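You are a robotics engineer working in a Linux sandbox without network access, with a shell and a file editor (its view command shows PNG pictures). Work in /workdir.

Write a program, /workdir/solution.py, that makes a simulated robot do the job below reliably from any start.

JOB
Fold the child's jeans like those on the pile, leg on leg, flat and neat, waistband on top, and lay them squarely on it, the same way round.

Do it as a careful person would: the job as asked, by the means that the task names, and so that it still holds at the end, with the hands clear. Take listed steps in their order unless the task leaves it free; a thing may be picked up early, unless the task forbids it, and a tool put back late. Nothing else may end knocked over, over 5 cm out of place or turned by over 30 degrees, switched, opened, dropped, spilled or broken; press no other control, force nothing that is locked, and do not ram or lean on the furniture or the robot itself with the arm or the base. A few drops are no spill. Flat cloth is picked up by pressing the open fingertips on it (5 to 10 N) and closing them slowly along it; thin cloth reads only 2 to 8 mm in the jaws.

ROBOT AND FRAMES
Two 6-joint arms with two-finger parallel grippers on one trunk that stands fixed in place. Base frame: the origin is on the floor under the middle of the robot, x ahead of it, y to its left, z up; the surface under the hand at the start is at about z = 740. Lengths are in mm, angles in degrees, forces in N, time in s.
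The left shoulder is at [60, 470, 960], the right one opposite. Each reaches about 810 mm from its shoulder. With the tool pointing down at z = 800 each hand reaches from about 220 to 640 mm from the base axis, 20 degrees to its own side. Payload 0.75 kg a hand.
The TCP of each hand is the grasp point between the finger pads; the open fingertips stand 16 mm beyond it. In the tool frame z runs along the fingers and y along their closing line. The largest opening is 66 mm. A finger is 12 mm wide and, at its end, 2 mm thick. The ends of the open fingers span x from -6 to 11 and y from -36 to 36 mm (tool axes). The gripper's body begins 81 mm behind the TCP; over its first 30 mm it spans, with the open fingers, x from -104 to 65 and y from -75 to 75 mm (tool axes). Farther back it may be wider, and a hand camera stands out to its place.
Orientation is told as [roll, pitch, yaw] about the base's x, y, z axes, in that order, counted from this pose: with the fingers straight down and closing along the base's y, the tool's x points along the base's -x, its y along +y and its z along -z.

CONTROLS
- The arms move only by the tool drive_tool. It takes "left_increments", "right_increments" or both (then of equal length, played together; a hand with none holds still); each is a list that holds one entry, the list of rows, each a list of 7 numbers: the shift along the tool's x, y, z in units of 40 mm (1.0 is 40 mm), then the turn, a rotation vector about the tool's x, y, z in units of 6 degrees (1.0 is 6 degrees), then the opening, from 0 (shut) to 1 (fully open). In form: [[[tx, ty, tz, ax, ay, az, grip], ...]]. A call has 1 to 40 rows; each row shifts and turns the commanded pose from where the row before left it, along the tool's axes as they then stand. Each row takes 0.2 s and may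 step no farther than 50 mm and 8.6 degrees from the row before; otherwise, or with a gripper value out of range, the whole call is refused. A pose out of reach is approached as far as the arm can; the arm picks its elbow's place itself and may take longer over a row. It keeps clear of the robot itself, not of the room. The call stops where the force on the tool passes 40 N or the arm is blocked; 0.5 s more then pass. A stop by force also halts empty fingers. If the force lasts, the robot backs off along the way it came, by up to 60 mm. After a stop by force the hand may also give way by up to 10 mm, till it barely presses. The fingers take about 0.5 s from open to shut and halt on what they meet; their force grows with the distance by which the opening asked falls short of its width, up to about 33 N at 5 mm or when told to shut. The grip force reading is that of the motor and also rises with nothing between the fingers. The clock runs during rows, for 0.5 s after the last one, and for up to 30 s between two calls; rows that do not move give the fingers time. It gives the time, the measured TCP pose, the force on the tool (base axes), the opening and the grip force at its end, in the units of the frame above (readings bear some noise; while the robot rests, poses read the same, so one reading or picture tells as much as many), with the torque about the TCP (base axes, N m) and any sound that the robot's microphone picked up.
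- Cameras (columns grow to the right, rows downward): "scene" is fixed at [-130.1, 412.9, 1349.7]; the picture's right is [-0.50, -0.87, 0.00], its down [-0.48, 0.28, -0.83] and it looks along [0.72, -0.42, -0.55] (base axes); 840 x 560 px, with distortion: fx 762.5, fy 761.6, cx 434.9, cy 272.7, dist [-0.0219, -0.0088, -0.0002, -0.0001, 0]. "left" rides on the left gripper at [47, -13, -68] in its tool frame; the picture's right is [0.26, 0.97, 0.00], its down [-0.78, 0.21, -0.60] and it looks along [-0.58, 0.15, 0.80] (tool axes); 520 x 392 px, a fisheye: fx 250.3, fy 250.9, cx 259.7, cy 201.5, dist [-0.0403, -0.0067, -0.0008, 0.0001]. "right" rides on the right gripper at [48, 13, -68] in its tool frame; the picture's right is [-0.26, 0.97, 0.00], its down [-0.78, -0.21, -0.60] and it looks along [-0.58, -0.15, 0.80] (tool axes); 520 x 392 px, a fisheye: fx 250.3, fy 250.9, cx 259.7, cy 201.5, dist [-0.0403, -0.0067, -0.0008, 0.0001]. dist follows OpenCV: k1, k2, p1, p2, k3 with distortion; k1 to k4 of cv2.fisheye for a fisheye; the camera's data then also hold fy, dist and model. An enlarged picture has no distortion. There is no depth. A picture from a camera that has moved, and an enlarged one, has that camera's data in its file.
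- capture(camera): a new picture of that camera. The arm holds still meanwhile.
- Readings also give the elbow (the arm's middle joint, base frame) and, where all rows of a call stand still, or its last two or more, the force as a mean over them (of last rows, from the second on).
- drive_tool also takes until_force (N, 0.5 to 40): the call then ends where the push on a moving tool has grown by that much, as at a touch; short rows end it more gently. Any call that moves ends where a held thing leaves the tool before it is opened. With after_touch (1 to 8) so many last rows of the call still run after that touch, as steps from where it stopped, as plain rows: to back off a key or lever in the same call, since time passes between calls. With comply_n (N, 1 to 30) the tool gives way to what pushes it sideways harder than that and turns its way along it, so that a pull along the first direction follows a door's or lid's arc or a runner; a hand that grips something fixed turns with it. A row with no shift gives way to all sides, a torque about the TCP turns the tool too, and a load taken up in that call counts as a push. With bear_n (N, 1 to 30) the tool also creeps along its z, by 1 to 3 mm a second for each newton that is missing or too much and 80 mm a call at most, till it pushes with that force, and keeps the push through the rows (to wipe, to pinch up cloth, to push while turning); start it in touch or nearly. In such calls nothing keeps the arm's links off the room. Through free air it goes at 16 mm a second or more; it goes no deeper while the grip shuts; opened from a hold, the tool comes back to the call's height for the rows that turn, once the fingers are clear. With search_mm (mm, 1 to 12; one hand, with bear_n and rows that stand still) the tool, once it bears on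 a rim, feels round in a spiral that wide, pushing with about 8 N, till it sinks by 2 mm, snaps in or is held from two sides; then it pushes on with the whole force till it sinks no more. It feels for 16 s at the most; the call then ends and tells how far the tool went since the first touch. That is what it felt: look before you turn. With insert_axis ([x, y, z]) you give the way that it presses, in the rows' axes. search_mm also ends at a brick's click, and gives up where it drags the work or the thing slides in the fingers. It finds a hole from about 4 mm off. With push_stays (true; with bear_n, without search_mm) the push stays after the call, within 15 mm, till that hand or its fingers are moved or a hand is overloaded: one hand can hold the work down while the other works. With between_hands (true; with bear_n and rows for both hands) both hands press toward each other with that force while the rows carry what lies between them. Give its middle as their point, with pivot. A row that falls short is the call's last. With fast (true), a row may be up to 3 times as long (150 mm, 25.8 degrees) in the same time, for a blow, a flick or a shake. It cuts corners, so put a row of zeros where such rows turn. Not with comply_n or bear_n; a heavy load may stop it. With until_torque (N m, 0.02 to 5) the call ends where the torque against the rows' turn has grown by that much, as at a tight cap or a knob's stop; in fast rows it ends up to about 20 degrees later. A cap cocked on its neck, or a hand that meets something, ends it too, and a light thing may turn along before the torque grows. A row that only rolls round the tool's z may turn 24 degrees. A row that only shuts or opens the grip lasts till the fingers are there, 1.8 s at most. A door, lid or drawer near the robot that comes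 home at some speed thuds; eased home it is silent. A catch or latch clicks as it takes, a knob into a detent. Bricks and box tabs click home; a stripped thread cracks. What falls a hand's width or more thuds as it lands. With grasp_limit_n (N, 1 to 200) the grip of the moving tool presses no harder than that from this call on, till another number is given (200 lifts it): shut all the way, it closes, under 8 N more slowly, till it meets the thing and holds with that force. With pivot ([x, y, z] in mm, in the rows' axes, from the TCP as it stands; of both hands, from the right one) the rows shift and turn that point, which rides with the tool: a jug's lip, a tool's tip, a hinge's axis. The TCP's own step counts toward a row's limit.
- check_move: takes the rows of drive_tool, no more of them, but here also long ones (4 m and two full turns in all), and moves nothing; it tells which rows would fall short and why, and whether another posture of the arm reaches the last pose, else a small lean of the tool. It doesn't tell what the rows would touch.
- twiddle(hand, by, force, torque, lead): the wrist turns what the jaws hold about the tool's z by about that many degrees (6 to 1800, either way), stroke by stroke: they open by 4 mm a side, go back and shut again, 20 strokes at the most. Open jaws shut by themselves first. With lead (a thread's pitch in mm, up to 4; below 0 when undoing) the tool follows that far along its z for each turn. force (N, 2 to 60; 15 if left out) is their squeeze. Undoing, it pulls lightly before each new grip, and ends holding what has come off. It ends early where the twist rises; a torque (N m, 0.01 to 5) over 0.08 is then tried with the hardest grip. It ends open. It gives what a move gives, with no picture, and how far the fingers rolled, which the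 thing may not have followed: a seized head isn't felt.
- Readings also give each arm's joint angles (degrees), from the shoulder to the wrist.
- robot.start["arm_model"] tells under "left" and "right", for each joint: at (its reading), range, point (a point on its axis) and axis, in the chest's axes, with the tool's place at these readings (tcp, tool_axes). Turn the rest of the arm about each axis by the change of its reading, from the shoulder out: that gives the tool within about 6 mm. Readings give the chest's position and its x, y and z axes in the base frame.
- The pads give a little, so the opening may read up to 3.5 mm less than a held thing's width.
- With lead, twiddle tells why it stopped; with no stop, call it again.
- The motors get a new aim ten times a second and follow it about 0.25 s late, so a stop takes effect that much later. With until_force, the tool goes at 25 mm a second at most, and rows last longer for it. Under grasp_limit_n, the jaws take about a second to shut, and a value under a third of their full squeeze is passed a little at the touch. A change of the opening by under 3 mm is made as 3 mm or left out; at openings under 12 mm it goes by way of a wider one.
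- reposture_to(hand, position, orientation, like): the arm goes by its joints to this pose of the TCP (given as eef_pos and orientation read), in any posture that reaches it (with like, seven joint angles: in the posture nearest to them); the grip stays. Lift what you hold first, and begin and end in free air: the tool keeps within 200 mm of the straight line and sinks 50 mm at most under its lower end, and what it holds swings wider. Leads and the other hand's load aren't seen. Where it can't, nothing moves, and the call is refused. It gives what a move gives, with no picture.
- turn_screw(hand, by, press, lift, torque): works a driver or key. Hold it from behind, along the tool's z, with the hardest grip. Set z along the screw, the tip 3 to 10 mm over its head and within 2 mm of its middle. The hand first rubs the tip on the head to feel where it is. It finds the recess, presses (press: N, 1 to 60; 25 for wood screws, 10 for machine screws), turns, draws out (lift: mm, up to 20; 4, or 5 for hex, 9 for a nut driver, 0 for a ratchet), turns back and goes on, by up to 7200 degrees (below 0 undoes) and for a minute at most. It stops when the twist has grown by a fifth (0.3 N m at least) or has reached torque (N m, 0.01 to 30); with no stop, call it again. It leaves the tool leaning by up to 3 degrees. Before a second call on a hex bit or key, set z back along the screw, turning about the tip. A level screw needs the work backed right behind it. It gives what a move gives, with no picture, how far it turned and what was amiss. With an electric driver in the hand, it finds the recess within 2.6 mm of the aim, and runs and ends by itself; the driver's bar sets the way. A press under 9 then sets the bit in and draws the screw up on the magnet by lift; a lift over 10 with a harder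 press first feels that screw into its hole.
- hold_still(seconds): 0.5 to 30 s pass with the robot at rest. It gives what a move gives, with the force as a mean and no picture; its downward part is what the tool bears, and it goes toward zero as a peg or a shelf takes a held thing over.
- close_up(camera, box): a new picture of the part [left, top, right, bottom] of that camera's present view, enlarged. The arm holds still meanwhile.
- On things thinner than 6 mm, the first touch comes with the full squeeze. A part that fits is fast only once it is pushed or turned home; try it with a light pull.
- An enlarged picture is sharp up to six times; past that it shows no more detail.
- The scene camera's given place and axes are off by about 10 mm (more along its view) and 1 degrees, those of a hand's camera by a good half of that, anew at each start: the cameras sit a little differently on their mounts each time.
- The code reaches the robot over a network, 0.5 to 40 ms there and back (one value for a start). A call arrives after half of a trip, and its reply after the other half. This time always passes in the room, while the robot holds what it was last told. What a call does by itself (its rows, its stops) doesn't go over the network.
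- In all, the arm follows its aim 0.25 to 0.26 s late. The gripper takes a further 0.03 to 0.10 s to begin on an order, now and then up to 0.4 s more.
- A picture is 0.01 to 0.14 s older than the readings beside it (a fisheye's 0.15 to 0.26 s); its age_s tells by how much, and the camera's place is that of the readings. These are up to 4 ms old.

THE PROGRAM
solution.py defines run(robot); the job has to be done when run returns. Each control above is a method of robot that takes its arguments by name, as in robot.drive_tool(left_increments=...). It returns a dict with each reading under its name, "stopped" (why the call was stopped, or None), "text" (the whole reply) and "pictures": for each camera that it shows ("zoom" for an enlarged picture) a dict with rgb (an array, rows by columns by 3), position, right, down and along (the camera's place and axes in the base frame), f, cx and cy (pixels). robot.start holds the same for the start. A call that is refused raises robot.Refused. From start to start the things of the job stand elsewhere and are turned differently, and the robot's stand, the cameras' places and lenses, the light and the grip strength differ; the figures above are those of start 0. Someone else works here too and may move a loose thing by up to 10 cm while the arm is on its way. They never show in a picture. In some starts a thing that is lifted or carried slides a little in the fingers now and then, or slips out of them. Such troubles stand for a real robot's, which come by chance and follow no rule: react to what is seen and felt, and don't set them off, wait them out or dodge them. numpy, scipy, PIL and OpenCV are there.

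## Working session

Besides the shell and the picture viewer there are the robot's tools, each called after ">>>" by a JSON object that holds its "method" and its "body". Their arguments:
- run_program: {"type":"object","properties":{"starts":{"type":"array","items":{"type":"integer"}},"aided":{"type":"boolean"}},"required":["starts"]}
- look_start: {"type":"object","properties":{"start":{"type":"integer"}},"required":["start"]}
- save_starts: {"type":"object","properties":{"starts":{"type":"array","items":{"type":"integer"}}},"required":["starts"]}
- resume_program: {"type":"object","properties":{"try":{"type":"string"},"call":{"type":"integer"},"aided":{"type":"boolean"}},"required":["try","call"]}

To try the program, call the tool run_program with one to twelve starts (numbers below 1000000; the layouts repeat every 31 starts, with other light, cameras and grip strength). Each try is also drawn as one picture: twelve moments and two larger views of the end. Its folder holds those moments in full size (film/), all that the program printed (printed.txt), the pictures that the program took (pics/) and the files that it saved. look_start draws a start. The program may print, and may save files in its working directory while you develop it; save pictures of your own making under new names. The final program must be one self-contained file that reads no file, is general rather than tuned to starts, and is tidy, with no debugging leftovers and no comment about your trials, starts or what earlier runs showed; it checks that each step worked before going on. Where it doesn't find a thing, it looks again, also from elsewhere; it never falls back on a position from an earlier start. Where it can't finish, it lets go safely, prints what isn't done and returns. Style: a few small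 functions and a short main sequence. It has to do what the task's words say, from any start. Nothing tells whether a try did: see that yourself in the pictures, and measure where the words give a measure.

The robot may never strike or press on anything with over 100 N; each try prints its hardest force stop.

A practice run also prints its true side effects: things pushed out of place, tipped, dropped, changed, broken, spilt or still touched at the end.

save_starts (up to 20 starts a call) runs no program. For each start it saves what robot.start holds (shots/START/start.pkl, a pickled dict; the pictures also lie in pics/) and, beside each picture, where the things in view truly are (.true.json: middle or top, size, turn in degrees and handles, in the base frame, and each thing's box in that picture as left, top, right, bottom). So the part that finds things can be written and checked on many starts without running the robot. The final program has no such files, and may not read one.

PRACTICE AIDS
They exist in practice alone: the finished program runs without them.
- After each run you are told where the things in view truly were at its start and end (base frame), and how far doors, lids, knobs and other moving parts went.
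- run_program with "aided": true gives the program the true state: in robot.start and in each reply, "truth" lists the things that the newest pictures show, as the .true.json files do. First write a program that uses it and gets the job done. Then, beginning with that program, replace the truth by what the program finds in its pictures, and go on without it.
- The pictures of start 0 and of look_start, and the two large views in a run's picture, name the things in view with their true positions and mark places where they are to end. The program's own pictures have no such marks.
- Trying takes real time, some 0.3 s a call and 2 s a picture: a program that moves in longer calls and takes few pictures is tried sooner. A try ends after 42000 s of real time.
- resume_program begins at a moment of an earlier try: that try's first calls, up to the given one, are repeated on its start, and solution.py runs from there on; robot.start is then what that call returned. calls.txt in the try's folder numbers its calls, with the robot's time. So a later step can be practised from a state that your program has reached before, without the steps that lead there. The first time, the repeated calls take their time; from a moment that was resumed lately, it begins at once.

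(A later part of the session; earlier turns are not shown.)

>>> {"method": "run_program", "body": {"starts": [2,33,64,24,55,86,15,46,20,12,18,10], "aided": true}}

```text
start 2: the program ran to its end; ended at 53 s after 50 calls; force stops 0; side effects: none; picture: runs/033_start2/film.png
truly, at the start (base frame, mm): small jeans middle [417.0, 137.0, 744.0], its own corners (two of the hem, then the upper outer ends) [[223.0, -179.0, 749.0], [598.0, -186.0, 749.0], [551.0, 459.0, 748.0], [299.0, 463.0, 751.0]], the middle of its top edge [423.0, 462.0, 742.0], 100% lying open
truly, at the end (base frame, mm): small jeans middle [312.0, 141.0, 747.0], its own corners (two of the hem, then the upper outer ends) [[222.0, -177.0, 749.0], [228.0, -163.0, 782.0], [306.0, 459.0, 768.0], [303.0, 465.0, 749.0]], the middle of its top edge [424.0, 461.0, 753.0], 51% lying open; folded jeans middle [510.0, -291.0, 779.0], turned -89.0 degrees; folded jeans middle [506.0, -293.0, 753.0], turned -92.0 degrees
Done

start 33: the program ran to its end; ended at 53 s after 48 calls; force stops 0; side effects: none; picture: runs/033_start33/film.png
truly, at the start (base frame, mm): small jeans middle [417.0, 137.0, 744.0], its own corners (two of the hem, then the upper outer ends) [[223.0, -179.0, 749.0], [598.0, -186.0, 749.0], [550.0, 459.0, 748.0], [299.0, 463.0, 751.0]], the middle of its top edge [423.0, 462.0, 742.0], 100% lying open; folded jeans middle [510.0, -291.0, 779.0], turned -89.0 degrees; folded jeans middle [506.0, -293.0, 753.0], turned -92.0 degrees
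truly, at the end (base frame, mm): small jeans middle [313.0, 141.0, 747.0], its own corners (two of the hem, then the upper outer ends) [[222.0, -178.0, 749.0], [233.0, -163.0, 782.0], [308.0, 462.0, 767.0], [301.0, 464.0, 749.0]], the middle of its top edge [424.0, 462.0, 749.0], 51% lying open; folded jeans middle [510.0, -291.0, 779.0], turned -89.0 degrees; folded jeans middle [506.0, -293.0, 753.0], turned -92.0 degrees
Done

start 64: the program ran to its end; ended at 50 s after 49 calls; force stops 0; side effects: none; picture: runs/033_start64/film.png
truly, at the start (base frame, mm): small jeans middle [417.0, 137.0, 744.0], its own corners (two of the hem, then the upper outer ends) [[223.0, -179.0, 749.0], [598.0, -186.0, 749.0], [551.0, 459.0, 748.0], [299.0, 463.0, 751.0]], the middle of its top edge [423.0, 462.0, 742.0], 100% lying open; folded jeans middle [510.0, -291.0, 779.0], turned -89.0 degrees; folded jeans middle [506.0, -293.0, 753.0], turned -92.0 degrees
truly, at the end (base frame, mm): small jeans middle [314.0, 142.0, 748.0], its own corners (two of the hem, then the upper outer ends) [[222.0, -177.0, 749.0], [331.0, -47.0, 770.0], [309.0, 458.0, 769.0], [304.0, 464.0, 749.0]], the middle of its top edge [425.0, 459.0, 754.0], 52% lying open; folded jeans middle [510.0, -291.0, 779.0], turned -89.0 degrees; folded jeans middle [506.0, -293.0, 753.0], turned -92.0 degrees
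Done

start 24: the program ran to its end; ended at 50 s after 47 calls; force stops 0; side effects: none; picture: runs/033_start24/film.png
truly, at the start (base frame, mm): small jeans middle [449.0, 132.0, 744.0], its own corners (two of the hem, then the upper outer ends) [[218.0, -158.0, 749.0], [590.0, -210.0, 749.0], [620.0, 436.0, 748.0], [371.0, 470.0, 751.0]], the middle of its top edge [494.0, 454.0, 742.0], 100% lying open
truly, at the end (base frame, mm): small jeans middle [349.0, 147.0, 748.0], its own corners (two of the hem, then the upper outer ends) [[217.0, -156.0, 748.0], [231.0, -146.0, 766.0], [395.0, 458.0, 773.0], [377.0, 470.0, 750.0]], the middle of its top edge [500.0, 449.0, 746.0], 53% lying open; folded jeans middle [513.0, -346.0, 779.0], turned -88.0 degrees; folded jeans middle [507.0, -348.0, 753.0], turned -91.0 degrees
Done

start 55: the program ran to its end; ended at 51 s after 48 calls; force stops 0; side effects: none; picture: runs/033_start55/film.png
truly, at the start (base frame, mm): small jeans middle [449.0, 132.0, 744.0], its own corners (two of the hem, then the upper outer ends) [[218.0, -158.0, 749.0], [590.0, -210.0, 749.0], [620.0, 436.0, 748.0], [371.0, 470.0, 751.0]], the middle of its top edge [494.0, 454.0, 742.0], 100% lying open; folded jeans middle [513.0, -346.0, 779.0], turned -88.0 degrees; folded jeans middle [507.0, -348.0, 753.0], turned -91.0 degrees
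truly, at the end (base frame, mm): small jeans middle [349.0, 147.0, 748.0], its own corners (two of the hem, then the upper outer ends) [[216.0, -155.0, 748.0], [227.0, -147.0, 766.0], [387.0, 457.0, 773.0], [380.0, 470.0, 749.0]], the middle of its top edge [501.0, 450.0, 752.0], 53% lying open; folded jeans middle [513.0, -346.0, 779.0], turned -88.0 degrees; folded jeans middle [507.0, -348.0, 753.0], turned -91.0 degrees
Done

start 86: the program ran to its end; ended at 50 s after 46 calls; force stops 0; side effects: none; picture: runs/033_start86/film.png
truly, at the start (base frame, mm): small jeans middle [449.0, 132.0, 744.0], its own corners (two of the hem, then the upper outer ends) [[218.0, -158.0, 749.0], [590.0, -210.0, 749.0], [620.0, 436.0, 748.0], [371.0, 470.0, 751.0]], the middle of its top edge [494.0, 454.0, 742.0], 100% lying open; folded jeans middle [513.0, -346.0, 779.0], turned -88.0 degrees; folded jeans middle [507.0, -348.0, 753.0], turned -91.0 degrees
truly, at the end (base frame, mm): small jeans middle [349.0, 147.0, 748.0], its own corners (two of the hem, then the upper outer ends) [[217.0, -156.0, 748.0], [233.0, -149.0, 766.0], [390.0, 457.0, 774.0], [377.0, 470.0, 750.0]], the middle of its top edge [498.0, 450.0, 749.0], 53% lying open; folded jeans middle [513.0, -346.0, 779.0], turned -88.0 degrees; folded jeans middle [507.0, -348.0, 753.0], turned -91.0 degrees
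Done

start 15: the program ran to its end; ended at 54 s after 49 calls; force stops 0; side effects: none; picture: runs/033_start15/film.png
truly, at the start (base frame, mm): small jeans middle [555.0, 94.0, 744.0], its own corners (two of the hem, then the upper outer ends) [[332.0, -202.0, 749.0], [705.0, -245.0, 749.0], [718.0, 402.0, 748.0], [468.0, 430.0, 751.0]], the middle of its top edge [591.0, 417.0, 742.0], 100% lying open
truly, at the end (base frame, mm): small jeans middle [454.0, 103.0, 747.0], its own corners (two of the hem, then the upper outer ends) [[328.0, -200.0, 748.0], [347.0, -187.0, 761.0], [479.0, 411.0, 771.0], [478.0, 429.0, 749.0]], the middle of its top edge [596.0, 410.0, 755.0], 53% lying open; folded jeans middle [557.0, -367.0, 779.0], turned -100.0 degrees; folded jeans middle [552.0, -376.0, 753.0], turned -102.0 degrees
Done

start 46: the program ran to its end; ended at 52 s after 48 calls; force stops 0; side effects: none; picture: runs/033_start46/film.png
truly, at the start (base frame, mm): small jeans middle [555.0, 94.0, 744.0], its own corners (two of the hem, then the upper outer ends) [[332.0, -202.0, 749.0], [705.0, -245.0, 749.0], [718.0, 402.0, 748.0], [468.0, 430.0, 751.0]], the middle of its top edge [591.0, 417.0, 742.0], 100% lying open; folded jeans middle [557.0, -367.0, 779.0], turned -100.0 degrees; folded jeans middle [552.0, -376.0, 753.0], turned -102.0 degrees
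truly, at the end (base frame, mm): small jeans middle [455.0, 106.0, 747.0], its own corners (two of the hem, then the upper outer ends) [[329.0, -198.0, 748.0], [344.0, -185.0, 758.0], [477.0, 415.0, 770.0], [480.0, 431.0, 749.0]], the middle of its top edge [597.0, 414.0, 755.0], 52% lying open; folded jeans middle [557.0, -367.0, 779.0], turned -100.0 degrees; folded jeans middle [552.0, -376.0, 753.0], turned -102.0 degrees
Done

start 20: the program ran to its end; ended at 57 s after 51 calls; force stops 0; side effects: none; picture: runs/033_start20/film.png
truly, at the start (base frame, mm): small jeans middle [489.0, 148.0, 744.0], its own corners (two of the hem, then the upper outer ends) [[332.0, -187.0, 749.0], [706.0, -153.0, 749.0], [586.0, 483.0, 748.0], [336.0, 459.0, 751.0]], the middle of its top edge [459.0, 472.0, 742.0], 100% lying open; folded jeans middle [458.0, -351.0, 779.0], turned -78.0 degrees
truly, at the end (base frame, mm): small jeans middle [382.0, 140.0, 747.0], its own corners (two of the hem, then the upper outer ends) [[325.0, -187.0, 748.0], [332.0, -169.0, 764.0], [341.0, 456.0, 769.0], [338.0, 459.0, 748.0]], the middle of its top edge [459.0, 470.0, 751.0], 52% lying open; folded jeans middle [458.0, -351.0, 779.0], turned -78.0 degrees; folded jeans middle [450.0, -360.0, 753.0], turned -80.0 degrees
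Done

start 12: the program ran to its end; ended at 53 s after 47 calls; force stops 0; side effects: none; picture: runs/033_start12/film.png
truly, at the start (base frame, mm): small jeans middle [408.0, 134.0, 744.0], its own corners (two of the hem, then the upper outer ends) [[180.0, -159.0, 749.0], [553.0, -207.0, 749.0], [576.0, 439.0, 748.0], [327.0, 471.0, 751.0]], the middle of its top edge [449.0, 456.0, 742.0], 100% lying open; folded jeans middle [478.0, -403.0, 779.0], turned -68.0 degrees; folded jeans middle [473.0, -412.0, 753.0], turned -71.0 degrees
truly, at the end (base frame, mm): small jeans middle [300.0, 151.0, 747.0], its own corners (two of the hem, then the upper outer ends) [[178.0, -156.0, 748.0], [177.0, -139.0, 762.0], [326.0, 468.0, 768.0], [333.0, 472.0, 748.0]], the middle of its top edge [448.0, 456.0, 756.0], 53% lying open
Done

start 18: the program ran to its end; ended at 51 s after 47 calls; force stops 0; side effects: none; picture: runs/033_start18/film.png
truly, at the start (base frame, mm): small jeans middle [414.0, 101.0, 744.0], its own corners (two of the hem, then the upper outer ends) [[188.0, -193.0, 749.0], [560.0, -239.0, 749.0], [580.0, 407.0, 748.0], [331.0, 438.0, 751.0]], the middle of its top edge [454.0, 424.0, 742.0], 100% lying open
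truly, at the end (base frame, mm): small jeans middle [307.0, 114.0, 747.0], its own corners (two of the hem, then the upper outer ends) [[186.0, -192.0, 748.0], [197.0, -182.0, 763.0], [331.0, 431.0, 768.0], [334.0, 437.0, 748.0]], the middle of its top edge [451.0, 421.0, 756.0], 52% lying open; folded jeans middle [500.0, -401.0, 779.0], turned -62.0 degrees
Done

start 10: the program ran to its end; ended at 52 s after 47 calls; force stops 0; side effects: none; picture: runs/033_start10/film.png
truly, at the start (base frame, mm): small jeans middle [461.0, 131.0, 744.0], its own corners (two of the hem, then the upper outer ends) [[303.0, -204.0, 749.0], [677.0, -171.0, 749.0], [559.0, 466.0, 748.0], [309.0, 443.0, 751.0]], the middle of its top edge [432.0, 455.0, 742.0], 100% lying open
truly, at the end (base frame, mm): small jeans middle [360.0, 123.0, 747.0], its own corners (two of the hem, then the upper outer ends) [[301.0, -202.0, 748.0], [312.0, -181.0, 758.0], [321.0, 438.0, 769.0], [312.0, 444.0, 749.0]], the middle of its top edge [434.0, 454.0, 750.0], 53% lying open; folded jeans middle [502.0, -327.0, 779.0], turned -96.0 degrees; folded jeans middle [498.0, -333.0, 753.0], turned -99.0 degrees
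Done
```

```bash
cd /workdir; ls; ls dev; ls runs | tail -20
```

```text
dev
pics
runs
shots
solution.py
start0
tools_sheet.py
view
ba.py
back.py
bias.py
build.sh
cc.py
clear.py
clear2.py
clear3.py
clear4.py
core.py
core_021.py
core_e13.py
dbg.py
e0.py
e1.py
e10.py
e11.py
e12.py
e13.py
e2.py
e3.py
e4.py
e5.py
e6.py
e7.py
e8.py
e9.py
edge.py
ends.py
ev.py
ev2.py
ev3.py
far.py
final.sh
grid.py
head.py
j2.py
job.py
job_020.py
job_021.py
job_022.py
job_023.py
job_024.py
job_025.py
job_027.py
job_030.py
job_e11.py
job_e13.py
judge.py
keys.py
kin.py
lay.py
layouts.py
legs.py
lib0.py
lib1.py
mark.py
mock.py
mos.py
optc.py
pe.py
pk.py
push.py
pv.py
pv2.py
raw.py
rawu.py
res.py
sc.py
score.py
see.py
see_021.py
see_e13.py
sheet.py
show.py
slide.py
solution_024.py
solution_029.py
st.py
state.py
sv.py
swerve.py
swerve2.py
t1.py
t2.py
t3.py
t4.py
t5.py
t6.py
t7.py
t8.py
t9.py
vis.py
032_start2
032_start20
032_start24
032_start33
032_start46
032_start51
032_start55
032_start77
033_start10
033_start12
033_start15
033_start18
033_start2
033_start20
033_start24
033_start33
033_start46
033_start55
033_start64
033_start86
```

```bash
cd /workdir/dev; cat job.py
```

```text
# ---------------------------------------------------------------- looking

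# Fingertip place, yaw and lean of the views from which the cameras are checked against each other.
SURVEY = {"left": [(400, 330, 1020, 0, -25), (380, 200, 1020, 0, -30), (340, 300, 900, -50, 0),
                   (500, 400, 900, -90, 0), (540, 250, 870, 60, 0), (520, 330, 850, 0, 15)],
          "right": [(400, -385, 1030, 0, -25), (320, -120, 975, 0, -15), (330, -150, 900, 50, 0),
                    (480, -230, 900, 90, 0), (470, -120, 900, -60, 0), (540, -150, 870, 0, 20)]}
WATCHING = vec(400, -70, 1050), tool(-85, 42, -85)  # from here the left hand sees the pile


def look_from(arms, poses):
    arms.move({h: [pose, pose] for h, pose in poses.items()})
    return [arms.picture(h) for h in poses]


def look_at(arms, spots):
    """Two pictures by each hand from as steeply above its spot as it can reach."""
    pictures = []
    for swing in (-20, 20):
        poses = {}
        for hand, spot in spots.items():
            yaw = heading(arms.from_shoulder(hand, spot)) + swing
            for lean in range(24, -30, -3):
                poses[hand] = vec(*spot[:2], 1010) - (75 - 3.5 * lean) * bearing(yaw), tool(yaw, -lean, yaw)
                if arms.stretch(hand, *poses[hand]) < 560:
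                    break
        pictures += look_from(arms, poses)
    return pictures


def survey(arms, aside):
    """Look over the whole table, measure the arms' errors if that is still needed, and find pile, jeans and wall."""
    tag("survey")  # dev
    pictures = [arms.picture(h) for h in HANDS]
    for views in zip(*SURVEY.values()):
        pictures += look_from(arms, {h: arms.reachable(h, vec(x, y + aside, z), tool(yaw + aside / 3, lean))
                                     for h, (x, y, z, yaw, lean) in zip(HANDS, views)})
    if not arms.proven:
        errors, misfit = calibrate(pictures)
        note("misfit", (misfit * 100).astype(int), {h: np.r_[np.degrees(e[:6])] for h, e in errors.items()})  # dev
        check(np.median(misfit) < 0.15, "the pictures of the table don't agree")
        arms.correct(errors)
    pile = look_at_pile(arms, find_pile(pictures))
    beside_pile = [picture for picture in pictures if picture["position"][1] > pile.middle()[1] + 80]
    return pile, find_jeans(beside_pile, pile, -90), find_wall(pictures)


def look_at_pile(arms, guess):
    """The pile from above, with u running toward its waistband."""
    tag("pile")  # dev
    pictures = look_at(arms, {"right": guess.middle()})
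    pile = find_pile(pictures)
    seen("pile", pile); note("mark", waistband_mark(pictures, pile))  # dev
    return Outline(pile.points, pile.direction - 180) if waistband_mark(pictures, pile) < 0.4 else pile


def look_at_jeans(arms, guess, pile):
    """Look at the jeans where they ought to lie, and again where they do if that is elsewhere."""
    for _ in range(3):
        middle = guess.middle()
        if guess.length > 1.5 * pile.length:
            spots = {"left": guess.at(0.2 * guess.length, 0), "right": guess.at(0.8 * guess.length, 0)}
        else:
            spots = {"right": middle}
            arms.move({"left": (vec(400, max(middle[1], 0) + 250, 970), tool(-90))})
        guess = find_jeans(look_at(arms, spots), pile, guess.direction)
        seen("jeans", guess)  # dev
        if np.linalg.norm(guess.middle() - middle) < 70:
            return guess
    raise Trouble("the jeans don't stay where I look for them")


def look_at_free_end(arms, strip, pile):
    """The strip whose waist the left hand holds, placed by where the right hand sees its other end."""
    found = find_jeans(look_at(arms, {"right": strip.at(strip.length - 95, 0)}), pile, strip.direction)
    placed = strip.placed(found.at(found.length - strip.length, (strip.width - found.width) / 2), found.direction)
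    seen("end of strip", found); note("moved by", *strip.place_of(placed.origin), "turn", placed.direction - strip.direction)  # dev
    check(abs(strip.place_of(placed.origin)[0]) < 60, "the strip isn't as long as it should be")
    return placed


def watch_pile(arms):
    """The pile as the left hand sees it from the side, which serves only to tell changes; None if it doesn't."""
    pictures = look_from(arms, {"left": WATCHING})
    with suppress(Trouble):
        return find_pile(pictures)


def follow_pile(pile, before, now):
    """The pile, moved as far as two looks from the same place differ."""
    if not (before and now):
        return pile
    shift, swing = now.middle() - before.middle(), (now.direction - before.direction + 90) % 180 - 90
    note("pile from left", shift[:2], "turn", swing, "gap", size_gap(now, before), "abs", (now.middle() - pile.middle())[:2])  # dev
    if np.linalg.norm(shift) < 15 + size_gap(now, before):
        return pile
    direction = pile.direction + swing
    return pile.placed(pile.middle() + shift - pile.length / 2 * bearing(direction), direction)


# ---------------------------------------------------------------- gripping

HOVER = 32  # the height from which a pinch takes its last look
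SCOOP_LEAN = 59  # flat enough for the lower fingertip to slide along the table
END_DEPTH, PACKET_DEPTH = 18, 36  # how far it slides under an end of the jeans and under the folded packet


def edge_beyond(picture, edge, outward, most):
    """How far beyond the expected point a picture shows the cloth's edge, with its dark openings."""
    out, side, _ = np.moveaxis(grid(np.arange(-most, most + 1), np.arange(-3, 4), 0), -1, 0)
    points = edge + out[..., None] * bearing(outward) + side[..., None] * bearing(outward + 90)
    denim, light, _ = sample(picture, points)[0].mean(axis=1).T
    return np.sum((denim > 0.5) | (light < np.log(0.22 * picture["wood"][0]))) - most - 0.5


def edge_miss(picture, cloth, edge, outward, limit):
    """The same from close by, making sure that the cloth hasn't been moved."""
    miss = edge_beyond(picture, edge, outward, limit + 12)
    note("edge miss", miss, "bare%", 100 * bare_share(picture, cloth)); SAVE["marks"].setdefault(SAVE["tag"], []).extend([edge, edge + miss * bearing(outward)])  # dev
    check(abs(miss) < limit and bare_share(picture, cloth) < 0.2, "the jeans aren't where I saw them")
    return miss


def touch_down(arms, aims, force):
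    """Lower each hand over its aim, step by step, till a fingertip presses on the table."""
    for step in range(14):
        shifts = {}
        for hand, aim in aims.items():
            (tip, axes), missing = arms.pose(hand), force - arms.reply[hand + "_wrist_force"][2]
            height = tip[2] - HALF_OPENING * abs(axes[2, 1]) - TABLE
            if step < 2:
                shifts[hand] = (aim - tip) * [1, 1, 0] + ((16, 5)[step] - height) * UP
            elif height > 12 or missing > 0:
                shifts[hand] = -max(height - 5, 1.2 + 0.5 * missing) * UP
        if not shifts:
            return
        arms.shift(shifts, step=12)
    raise Trouble("the fingers don't get down to the table")


def check_hold(arms, hands, thickness=1.0):
    check(all(arms.width(hand) > thickness for hand in hands), "the cloth isn't in the fingers")


def pinch_pose(arms, hand, spot, outward):
    """The open hand with its inner fingertip over a spot, leaning sideways as far as reach needs; None if it can't."""
    tip = spot + HALF_OPENING * bearing(outward) + HOVER * UP
    yaw = outward - 90 * np.sign(arms.from_shoulder(hand, tip) @ bearing(outward - 90))
    for lean in range(0, 43):
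        if arms.stretch(hand, tip, tool(yaw, lean, yaw)) < MOST_STRETCH:
            return tip, tool(yaw, lean, yaw)
    return None


def try_pinch(arms, cloth, spots, force):
    """Press the open fingertips on the cloth's edge and shut them; return where the inner ones caught it."""
    hover = {h: pinch_pose(arms, h, *spots[h]) for h in spots}
    arms.move({h: [(tip + 50 * UP, axes), (tip, axes), (tip, axes)] for h, (tip, axes) in hover.items()},
              grips={h: 1.0 for h in spots})
    aims = {}
    for hand, (spot, outward) in spots.items():
        edge = spot + cloth.to_edge(spot, outward) * bearing(outward) + 6 * UP
        aims[hand] = hover[hand][0] + edge_miss(arms.picture(hand), cloth, edge, outward, 14) * bearing(outward)
    touch_down(arms, aims, force)
    held = {h: arms.pose(h)[0] - HALF_OPENING * bearing(outward) for h, (_, outward) in spots.items()}
    paths = {h: [(arms.goal[h][0] - inward * bearing(outward), arms.goal[h][1]) for inward in np.linspace(12, 45, 11)]
             for h, (_, outward) in spots.items()}
    arms.follow(paths, {h: 0.0 for h in spots}, grasp_limit_n=25)
    [arms.picture(h) for h in spots]  # dev
    return {h: at for h, at in held.items() if arms.width(h) > 1 and not once("miss " + h)}  # dev
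    return {h: at for h, at in held.items() if arms.width(h) > 1}


def pinch(arms, cloth, spots):
    """Pinch the cloth at each hand's (spot, outward heading), again with a hand that stays empty."""
    held = {}
    for force in (8, 9, 10):
        held.update(try_pinch(arms, cloth, {h: spot for h, spot in spots.items() if h not in held}, force))
        if len(held) == len(spots):
            return held
    raise Trouble("the fingers don't catch the cloth")


def scooping(hand, direction, lean):
    """The tool pointing toward a heading, one finger above the other."""
    return tool(direction + (90 if hand == "left" else -90), lean, direction)


def scoop_heading(hand, edge, inward, wall):
    """The heading nearest to inward that keeps the hand off the robot's body and the wrist off the wall."""
    for direction in inward + np.arange(0, 50, 2) * (-1 if hand == "left" else 1):
        axes = scooping(hand, direction, SCOOP_LEAN)
        wrist, camera = edge - WRIST_TO_TIP * axes[:, 2], edge + axes @ vec(65, 0, -100)
        if min(wrist[0] - 55, camera[0]) > 190 and wrist[1] < wall - 25:
            return direction
    raise Trouble("there is no room for the hand at the end of the jeans")


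def scoop(arms, hand, cloth, wall, depth, thickness):
    """Slide the lower finger so far under the hand's own end of the cloth and shut; return the (u, v) held."""
    u, outward = (25, cloth.direction + 180) if hand == "left" else (cloth.length - 25, cloth.direction)
    inside = cloth.at(u, cloth.middle_at(u)) - 35 * bearing(outward)
    edge = inside + cloth.to_edge(inside, outward) * bearing(outward)
    direction = scoop_heading(hand, edge, outward + 180, wall)
    axes, ahead = scooping(hand, direction, SCOOP_LEAN), bearing(direction)
    sideways = (ahead @ cloth.across) * cloth.across
    edge -= (depth + 25) * sideways
    above = HALF_OPENING * axes[:, 1] * np.sign(axes[2, 1])
    ready = edge - 14 * ahead + above + 22 * UP
    approach = [(ready + 90 * UP, scooping(hand, direction, 35)), (ready + 40 * UP, axes), (ready, axes), (ready, axes)]
    arms.move({hand: approach})
    miss = edge_miss(arms.picture(hand), cloth, edge - 22 * cloth.across + 2 * UP, direction + 180, 32)
    touch_down(arms, {hand: edge - (miss + 8) * ahead + above}, 6)
    tip = arms.goal[hand][0] + 0.3 * (arms.reply[hand + "_wrist_force"][2] - 4) * UP
    gap = (edge + above - arms.pose(hand)[0]) @ ahead - miss + 8
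    arms.move({hand: [(tip + gap * ahead, axes), (tip + (gap + depth) * ahead + 3 * UP, axes)]}, step=7)
    arms.set_grip({hand: 0.0}, grasp_limit_n=33)
    arms.picture(hand); note(hand, "scooped", *cloth.place_of(arms.pose(hand)[0] + miss * ahead), "swerve", direction - outward - 180, "w", arms.width(hand))  # dev
    if arms.width(hand) < thickness:
        arms.set_grip({hand: 1.0})
        arms.move({hand: approach[::-1]}, step=15)
        raise Trouble("the fingers didn't get round all the layers")
    return cloth.place_of(arms.pose(hand)[0] + miss * ahead - 14 * sideways)


def let_go(arms, hands):
    arms.set_grip({h: 1.0 for h in hands})
    arms.move({h: arms.reachable(h, arms.goal[h][0] + 90 * UP, arms.goal[h][1]) for h in hands}, step=30)


def back_off(arms, hands):
    """Set down whatever these hands hold, let go and bring them back up."""
    tag("back off")  # dev
    for hand in hands:
        with suppress(Trouble, arms.robot.Refused):
            if arms.grip[hand] < 1 < arms.width(hand):
                arms.shift({hand: (TABLE + 25 - arms.pose(hand)[0][2]) * UP}, step=15, until_force=15)
    with suppress(Trouble, arms.robot.Refused):
        let_go(arms, hands)
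    for hand in hands:
        with suppress(arms.robot.Refused):
            arms.go_home(hand)


# ---------------------------------------------------------------- folding

HEM_ROOM = 165  # what the right hand needs between the hems and the pile
LANE_Y, WAIST_Y = 375, 470  # where the waist lies for the second and the third fold
BEND = 26  # the length of cloth that the fold at the waist takes up
# The way of the closing fingers' flanks and the camera's housing, from the fingertips, and the room that each needs.
HAND_BULK = [(vec(0, y, -52), 30) for y in np.linspace(-57, 57, 7)] + [(vec(60, 13, -90), 14)]


def clear_of_pile(tip, axes, pile):
    """Whether a hand that comes down from this hover keeps off the pile."""
    for part, margin in HAND_BULK:
        point = tip - HOVER * UP + axes @ part
        beside = np.linalg.norm(pile.points[:, :2] - point[:2], axis=1).min()
        if np.hypot(beside, max(point[2] - PILE_TOP, 0)) < margin:
            return False
    return True


def first_within_reach(arms, hand, spots, pile):
    """The first (spot, outward heading) where the hand can pinch without touching the pile."""
    for spot, outward in spots:
        pose = pinch_pose(arms, hand, spot, outward)
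        if pose and clear_of_pile(*pose, pile):
            note(hand, "back", np.linalg.norm(spot - spots[0][0]), "turn", outward - spots[0][1], "lean", np.degrees(np.arccos(-pose[1][2, 2])))  # dev
            return spot, outward
    raise Trouble("I can't get at the far leg")


def far_leg_spots(arms, jeans, pile):
    """Where to pinch the far leg: at its hip, and across its hem's corner or else more squarely farther up the seam."""
    across = jeans.direction + 90
    hip = jeans.at(85, jeans.to_edge(jeans.at(85, 0), across) - 25)
    corner = jeans.points[np.argmax(jeans.points @ bearing(across - 45))] - 29 * bearing(across - 45) + TABLE * UP
    ways = sorted((up * np.sin(np.radians(slant)) + 0.25 * abs(slant - 45), up, slant)
                  for up in range(0, 120, 10) for slant in range(20, 75, 5))
    spots = {"left": [(hip, across + slant) for slant in range(18, 70, 5)],
             "right": [(corner - up * jeans.along, across - slant) for _, up, slant in ways]}
    return {hand: first_within_reach(arms, hand, spots[hand], pile) for hand in HANDS}


def fold_leg_on_leg(arms, jeans, pile):
    """Turn the far leg over onto the near one; return where the strip ought to lie."""
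    tag("pinch1")  # dev
    spots = far_leg_spots(arms, jeans, pile)
    held = pinch(arms, jeans, spots)
    arms.proven = True
    tag("fold1")  # dev
    paths = {h: [] for h in HANDS}
    for hand in HANDS:
        (u, v), axes = jeans.place_of(held[hand]), arms.goal[hand][1]
        upright, slant = turn_between(axes, tool(yaw_of(axes))), spots[hand][1] - jeans.direction - 90
        note(hand, "held", u, v, "slant", slant, "lean", np.degrees(np.linalg.norm(upright)))  # dev
        for share in np.arange(1, 17) / 16:
            side, rise = np.cos(np.pi * share), np.sin(np.pi * share)
            if hand == "left":
                height = 0.92 * v * rise + 6 + 19 * share ** 2
                tip = jeans.at(u + 8 * rise - 4 * share, v * side + 16 * share, height)
            else:
                height = np.interp(side, [-1, -0.8, 0, 0.55, 0.9, 1], [25, 58, 138, 109, 47, 6])
                tip = jeans.at(u - 8 * rise + 2 * share, v * side - 3 * share, height)
            swing = np.radians(-2 * slant) * np.clip((share - 0.15) / 0.65, 0, 1)
            paths[hand].append(arms.reachable(hand, tip, turn(swing * UP) @ turn(0.45 * share * upright) @ axes))
    arms.follow(paths)
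    arms.settle({h: path[-1] for h, path in paths.items()})
    [arms.picture(h) for h in HANDS]  # dev
    check_hold(arms, HANDS)
    let_go(arms, HANDS)
    tag("strip")  # dev
    return jeans.placed(jeans.at(0, -jeans.width / 4), jeans.direction)


def turn_over(arms, hand, cloth, end, height):
    """Carry the end that a hand holds in an arc to a point, mirroring the tool's yaw as the cloth turns; let go."""
    start, axes = arms.goal[hand]
    swing = turn_between(axes, tool(2 * (cloth.direction + 90) - yaw_of(axes)))
    path = []
    for share in np.linspace(0, 1, int(np.linalg.norm(end - start) / 21))[1:]:
        tip = start + (end - start) * (1 - np.cos(np.pi * share)) / 2 + height * np.sin(np.pi * share) * UP
        path.append(arms.reachable(hand, tip, turn(swing * min(1, 1.3 * share)) @ axes))
    arms.follow({hand: path})
    arms.settle({hand: path[-1]})
    arms.picture(hand)  # dev
    check_hold(arms, [hand])
    let_go(arms, [hand])


def draw_by_waist(arms, strip, waist, distance, wall):
    """Draw the cloth so far to the left as the wall allows, in line with its middle so that it doesn't turn."""
    tip, axes = arms.goal["left"]
    line, upright = strip.at(*waist) - strip.at(290, -10), tool(yaw_of(axes))
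    pull = line * max(min(distance, wall - 65 - tip[1]), 0) / line[1]
    arms.move({"left": [(tip + 3 * UP, upright), (tip + 3 * UP + pull, upright)]}, step=20)
    check_hold(arms, ["left"])
    return strip.placed(strip.origin + pull, strip.direction)


def take_hems(arms, strip, pile, wall):
    """Scoop up the hems while the left hand keeps the waist; return the strip as it lies and the (u, v) held."""
    for tries_left in (2, 1, 0):
        try:
            tag("hem")  # dev
            strip = look_at_free_end(arms, strip, pile)
            return strip, scoop(arms, "right", strip, wall, END_DEPTH, 2.5)
        except Trouble as trouble:
            check(tries_left, trouble)
            note("HEM TROUBLE", trouble)  # dev
            back_off(arms, ["right"])


def fold_hems(arms, strip, waist, pile, wall):
    """Stretch the strip out in front of the robot and fold its hems over the knees; return the doubled strip."""
    u, v = strip.place_of(pile.points)
    room = np.min(u[np.abs(v - strip.middle_at(strip.length - 25)) < 125], initial=np.inf) - strip.length
    note("room", room)  # dev
    strip = draw_by_waist(arms, strip, waist, max(HEM_ROOM - room, 5), wall)
    strip, (u, v) = take_hems(arms, strip, pile, wall)
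    tag("fold2")  # dev
    lane = strip.placed(vec(np.clip(strip.middle()[0], 360, 395), LANE_Y, 0), -90)
    square = turn(np.radians(lane.direction - strip.direction) * UP)
    tip, raised = arms.goal["right"][0], tool(yaw_of(arms.goal["right"][1]), 25, strip.direction + 180)
    left_way = [arms.goal["left"], (lane.at(*waist, 30), square @ arms.goal["left"][1])]
    right_way = [(tip + 65 * UP - 10 * strip.along, raised), (lane.at(u - 20, v, 95), square @ raised)]
    arms.move({"left": left_way, "right": right_way}, step=25)
    check_hold(arms, HANDS)
    lane.length = 2 * pile.length + BEND
    turn_over(arms, "right", lane, lane.at(2 * lane.length - u, v - 9, 26), 55)
    return lane


def fold_waist(arms, strip, waist, pile, wall):
    """Draw the doubled strip clear of the pile and lay its waistband on the fold of the hems."""
    tag("doubled")  # dev
    u, v = waist
    strip = draw_by_waist(arms, strip, waist, WAIST_Y - u - arms.goal["left"][0][1], wall)
    strip = look_at_free_end(arms, strip, pile)
    arms.move({"right": (vec(400, -230, 1000), tool(20))})
    tag("fold3")  # dev
    turn_over(arms, "left", strip, strip.at(strip.length - u + 2, v - 1, 38), 135)
    return pile.placed(strip.at(strip.length - pile.length, 0), strip.direction)


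def fold_in_thirds(arms, strip, pile, wall):
    """Fold the hems over the knees, unless that is done, and the waist over both; return where that ought to lie."""
    tag("waist")  # dev
    waist = scoop(arms, "left", strip, wall, END_DEPTH, 3.0)
    if strip.length > 2.45 * pile.length:
        strip = fold_hems(arms, strip, waist, pile, wall)
    return fold_waist(arms, strip, waist, pile, wall)


# ---------------------------------------------------------------- laying it on the pile

TWIST, SWAY = 2.5, 3  # how far the hanging packet turns in the fingers and swings aside


def lift_packet(arms, packet, pile, wall):
    """Take the packet by its waistband end and let it hang in front of the pile; return the (u, v) held."""
    tag("scoop")  # dev
    behind = arms.reachable("left", packet.at(-130, 0, 230), tool(packet.direction))
    fold = packet.at(0, 0, 8), packet.direction + 180
    before = edge_beyond(look_from(arms, {"left": behind})[0], *fold, 50)
    u, v = scoop(arms, "right", packet, wall, PACKET_DEPTH, 10)
    pushed = edge_beyond(arms.picture("left"), *fold, 50) - before
    u += np.clip(pushed, 0, PACKET_DEPTH)  # as far as the finger has pushed the packet, it holds less of it
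    note("pushed", pushed, "before", before); tag("carry")  # dev
    tip, inward, high = arms.pose("right")[0], packet.direction + 180, PILE_TOP + u + 30
    before_pile = vec(min(pile.origin[0], 290), pile.origin[1], high)
    way = [(tip + 50 * UP + 20 * packet.along, scooping("right", inward, 50)),
           (tip + 140 * UP + 80 * packet.along, scooping("right", inward, 30)),
           (tip * [1, 1, 0] + 170 * packet.along + high * UP, scooping("right", inward + 30, 0)),
           (before_pile, scooping("right", max(pile.direction, 0) + 180, 0))]
    arms.move({"right": [arms.reachable("right", *pose) for pose in way],
               "left": [arms.goal["left"]] * 2 + [(vec(400, 120, 1000), tool(-85, 20, -85)), WATCHING]}, step=28)
    check_hold(arms, ["right"], 8)
    return u, v


def lay_on_pile(arms, packet, pile, u, v):
    """Set the lower end of the packet, held at (u, v), on the pile's first edge and lay it down along the pile."""
    tag("lay")  # dev
    pile = pile.placed(pile.origin + SWAY * pile.across, pile.direction - TWIST)
    top, near, back = PILE_TOP - TABLE, (pile.length - packet.length) / 2 + 4, pile.direction + 180
    last_axes = arms.reachable("right", pile.at(near + u, v, top + 28), scooping("right", back, 45))[1]
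    reach = u - np.interp(-last_axes[:, 2] @ pile.along, [0, 0.5], [22, 11])  # an upright hand takes up more cloth
    path = [arms.reachable("right", pile.at(near + reach * np.sin(angle), v, top + 28 + (u - 43) * np.cos(angle)),
                           scooping("right", back, np.degrees(angle) / 2)) for angle in np.linspace(0, np.pi / 2, 15)]
    arms.move({"right": (path[0][0] + 40 * UP, path[0][1])}, step=25)
    arms.move({"right": path[0]}, step=20)
    arms.picture("left")  # dev
    arms.follow({"right": path[1:]})
    arms.settle({"right": path[-1]})
    arms.picture("left"); note("release lean", np.degrees(np.arcsin(-path[-1][1][:, 2] @ pile.along))); tag("release")  # dev
    check_hold(arms, ["right"], 8)


def slide_out(arms, pile):
    """Open the right hand and draw its lower finger out from under the jeans on the pile."""
    arms.shift({"right": 10 * UP}, step=4, grips={"right": 0.6})
    tip, back = arms.goal["right"][0], pile.direction + 180
    way = [arms.reachable("right", tip + out * pile.along + up * UP, scooping("right", back, lean))
           for out, up, lean in ((45, 30, 25), (65, 100, 10))]
    arms.move({"right": way}, step=15)
    arms.set_grip({"right": 1.0})


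def overhang(arms, pile):
    """Look how far the jeans on the pile stand over its edges."""
    tag("end")  # dev
    patches = denim_patches(look_at(arms, {"right": pile.middle()}), PILE_TOP + 33, 100)
    check(patches, "I don't see the jeans on the pile")
    u, v = pile.place_of(min(patches, key=lambda patch: patch[:, 1].mean()))
    seen("end", Outline(min(patches, key=lambda patch: patch[:, 1].mean()), pile.direction)); note("over", -np.percentile(u, 1), np.percentile(u, 99) - pile.length, np.percentile(np.abs(v), 98) - pile.width / 2); tag("side"); arms.picture("left")  # dev
    first, last = np.percentile(u, [1, 99])
    return max(-first, last - pile.length, np.percentile(np.abs(v), 98) - pile.width / 2)


# ---------------------------------------------------------------- the job

def fold_and_stack(arms, aside):
    """Look how far the jeans are folded and do the rest; return how far they stand over the pile's edges."""
    pile, jeans, wall = survey(arms, aside)
    seen("jeans", jeans); note("wall", wall); SAVE["wall"] = wall  # dev
    if legs_apart(jeans):
        jeans = fold_leg_on_leg(arms, jeans, pile)
    jeans = look_at_jeans(arms, jeans, pile)
    check(jeans.width < 1.3 * pile.width, "the jeans don't lie leg on leg")
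    if once("stop after legs"): return 0  # dev
    if jeans.length > 1.5 * pile.length:
        jeans = fold_in_thirds(arms, jeans, pile, wall)
    pile, watched = look_at_pile(arms, pile), watch_pile(arms)
    tag("packet")  # dev
    jeans = look_at_jeans(arms, jeans, pile)
    check(size_gap(jeans, pile) < 50, "the folded jeans aren't the size of those on the pile")
    held = lift_packet(arms, jeans, pile, wall)
    pile = follow_pile(pile, watched, watch_pile(arms))
    lay_on_pile(arms, jeans, pile, *held)
    slide_out(arms, pile)
    return overhang(arms, pile)


def run(robot):
    arms = Arms(robot)
    for aside in (0, 25, -25, 12, -12):
        try:
            over = fold_and_stack(arms, aside)
            print("Done" if over < 20 else f"Not done: the jeans stand {over:.0f} mm over the pile's edge")
            return
        except (Trouble, robot.Refused, ValueError) as trouble:
            print("Trouble:", trouble)
            note("TROUBLE", trouble)  # dev
            back_off(arms, HANDS)
    print("Not done: the jeans aren't folded and on the pile")
```

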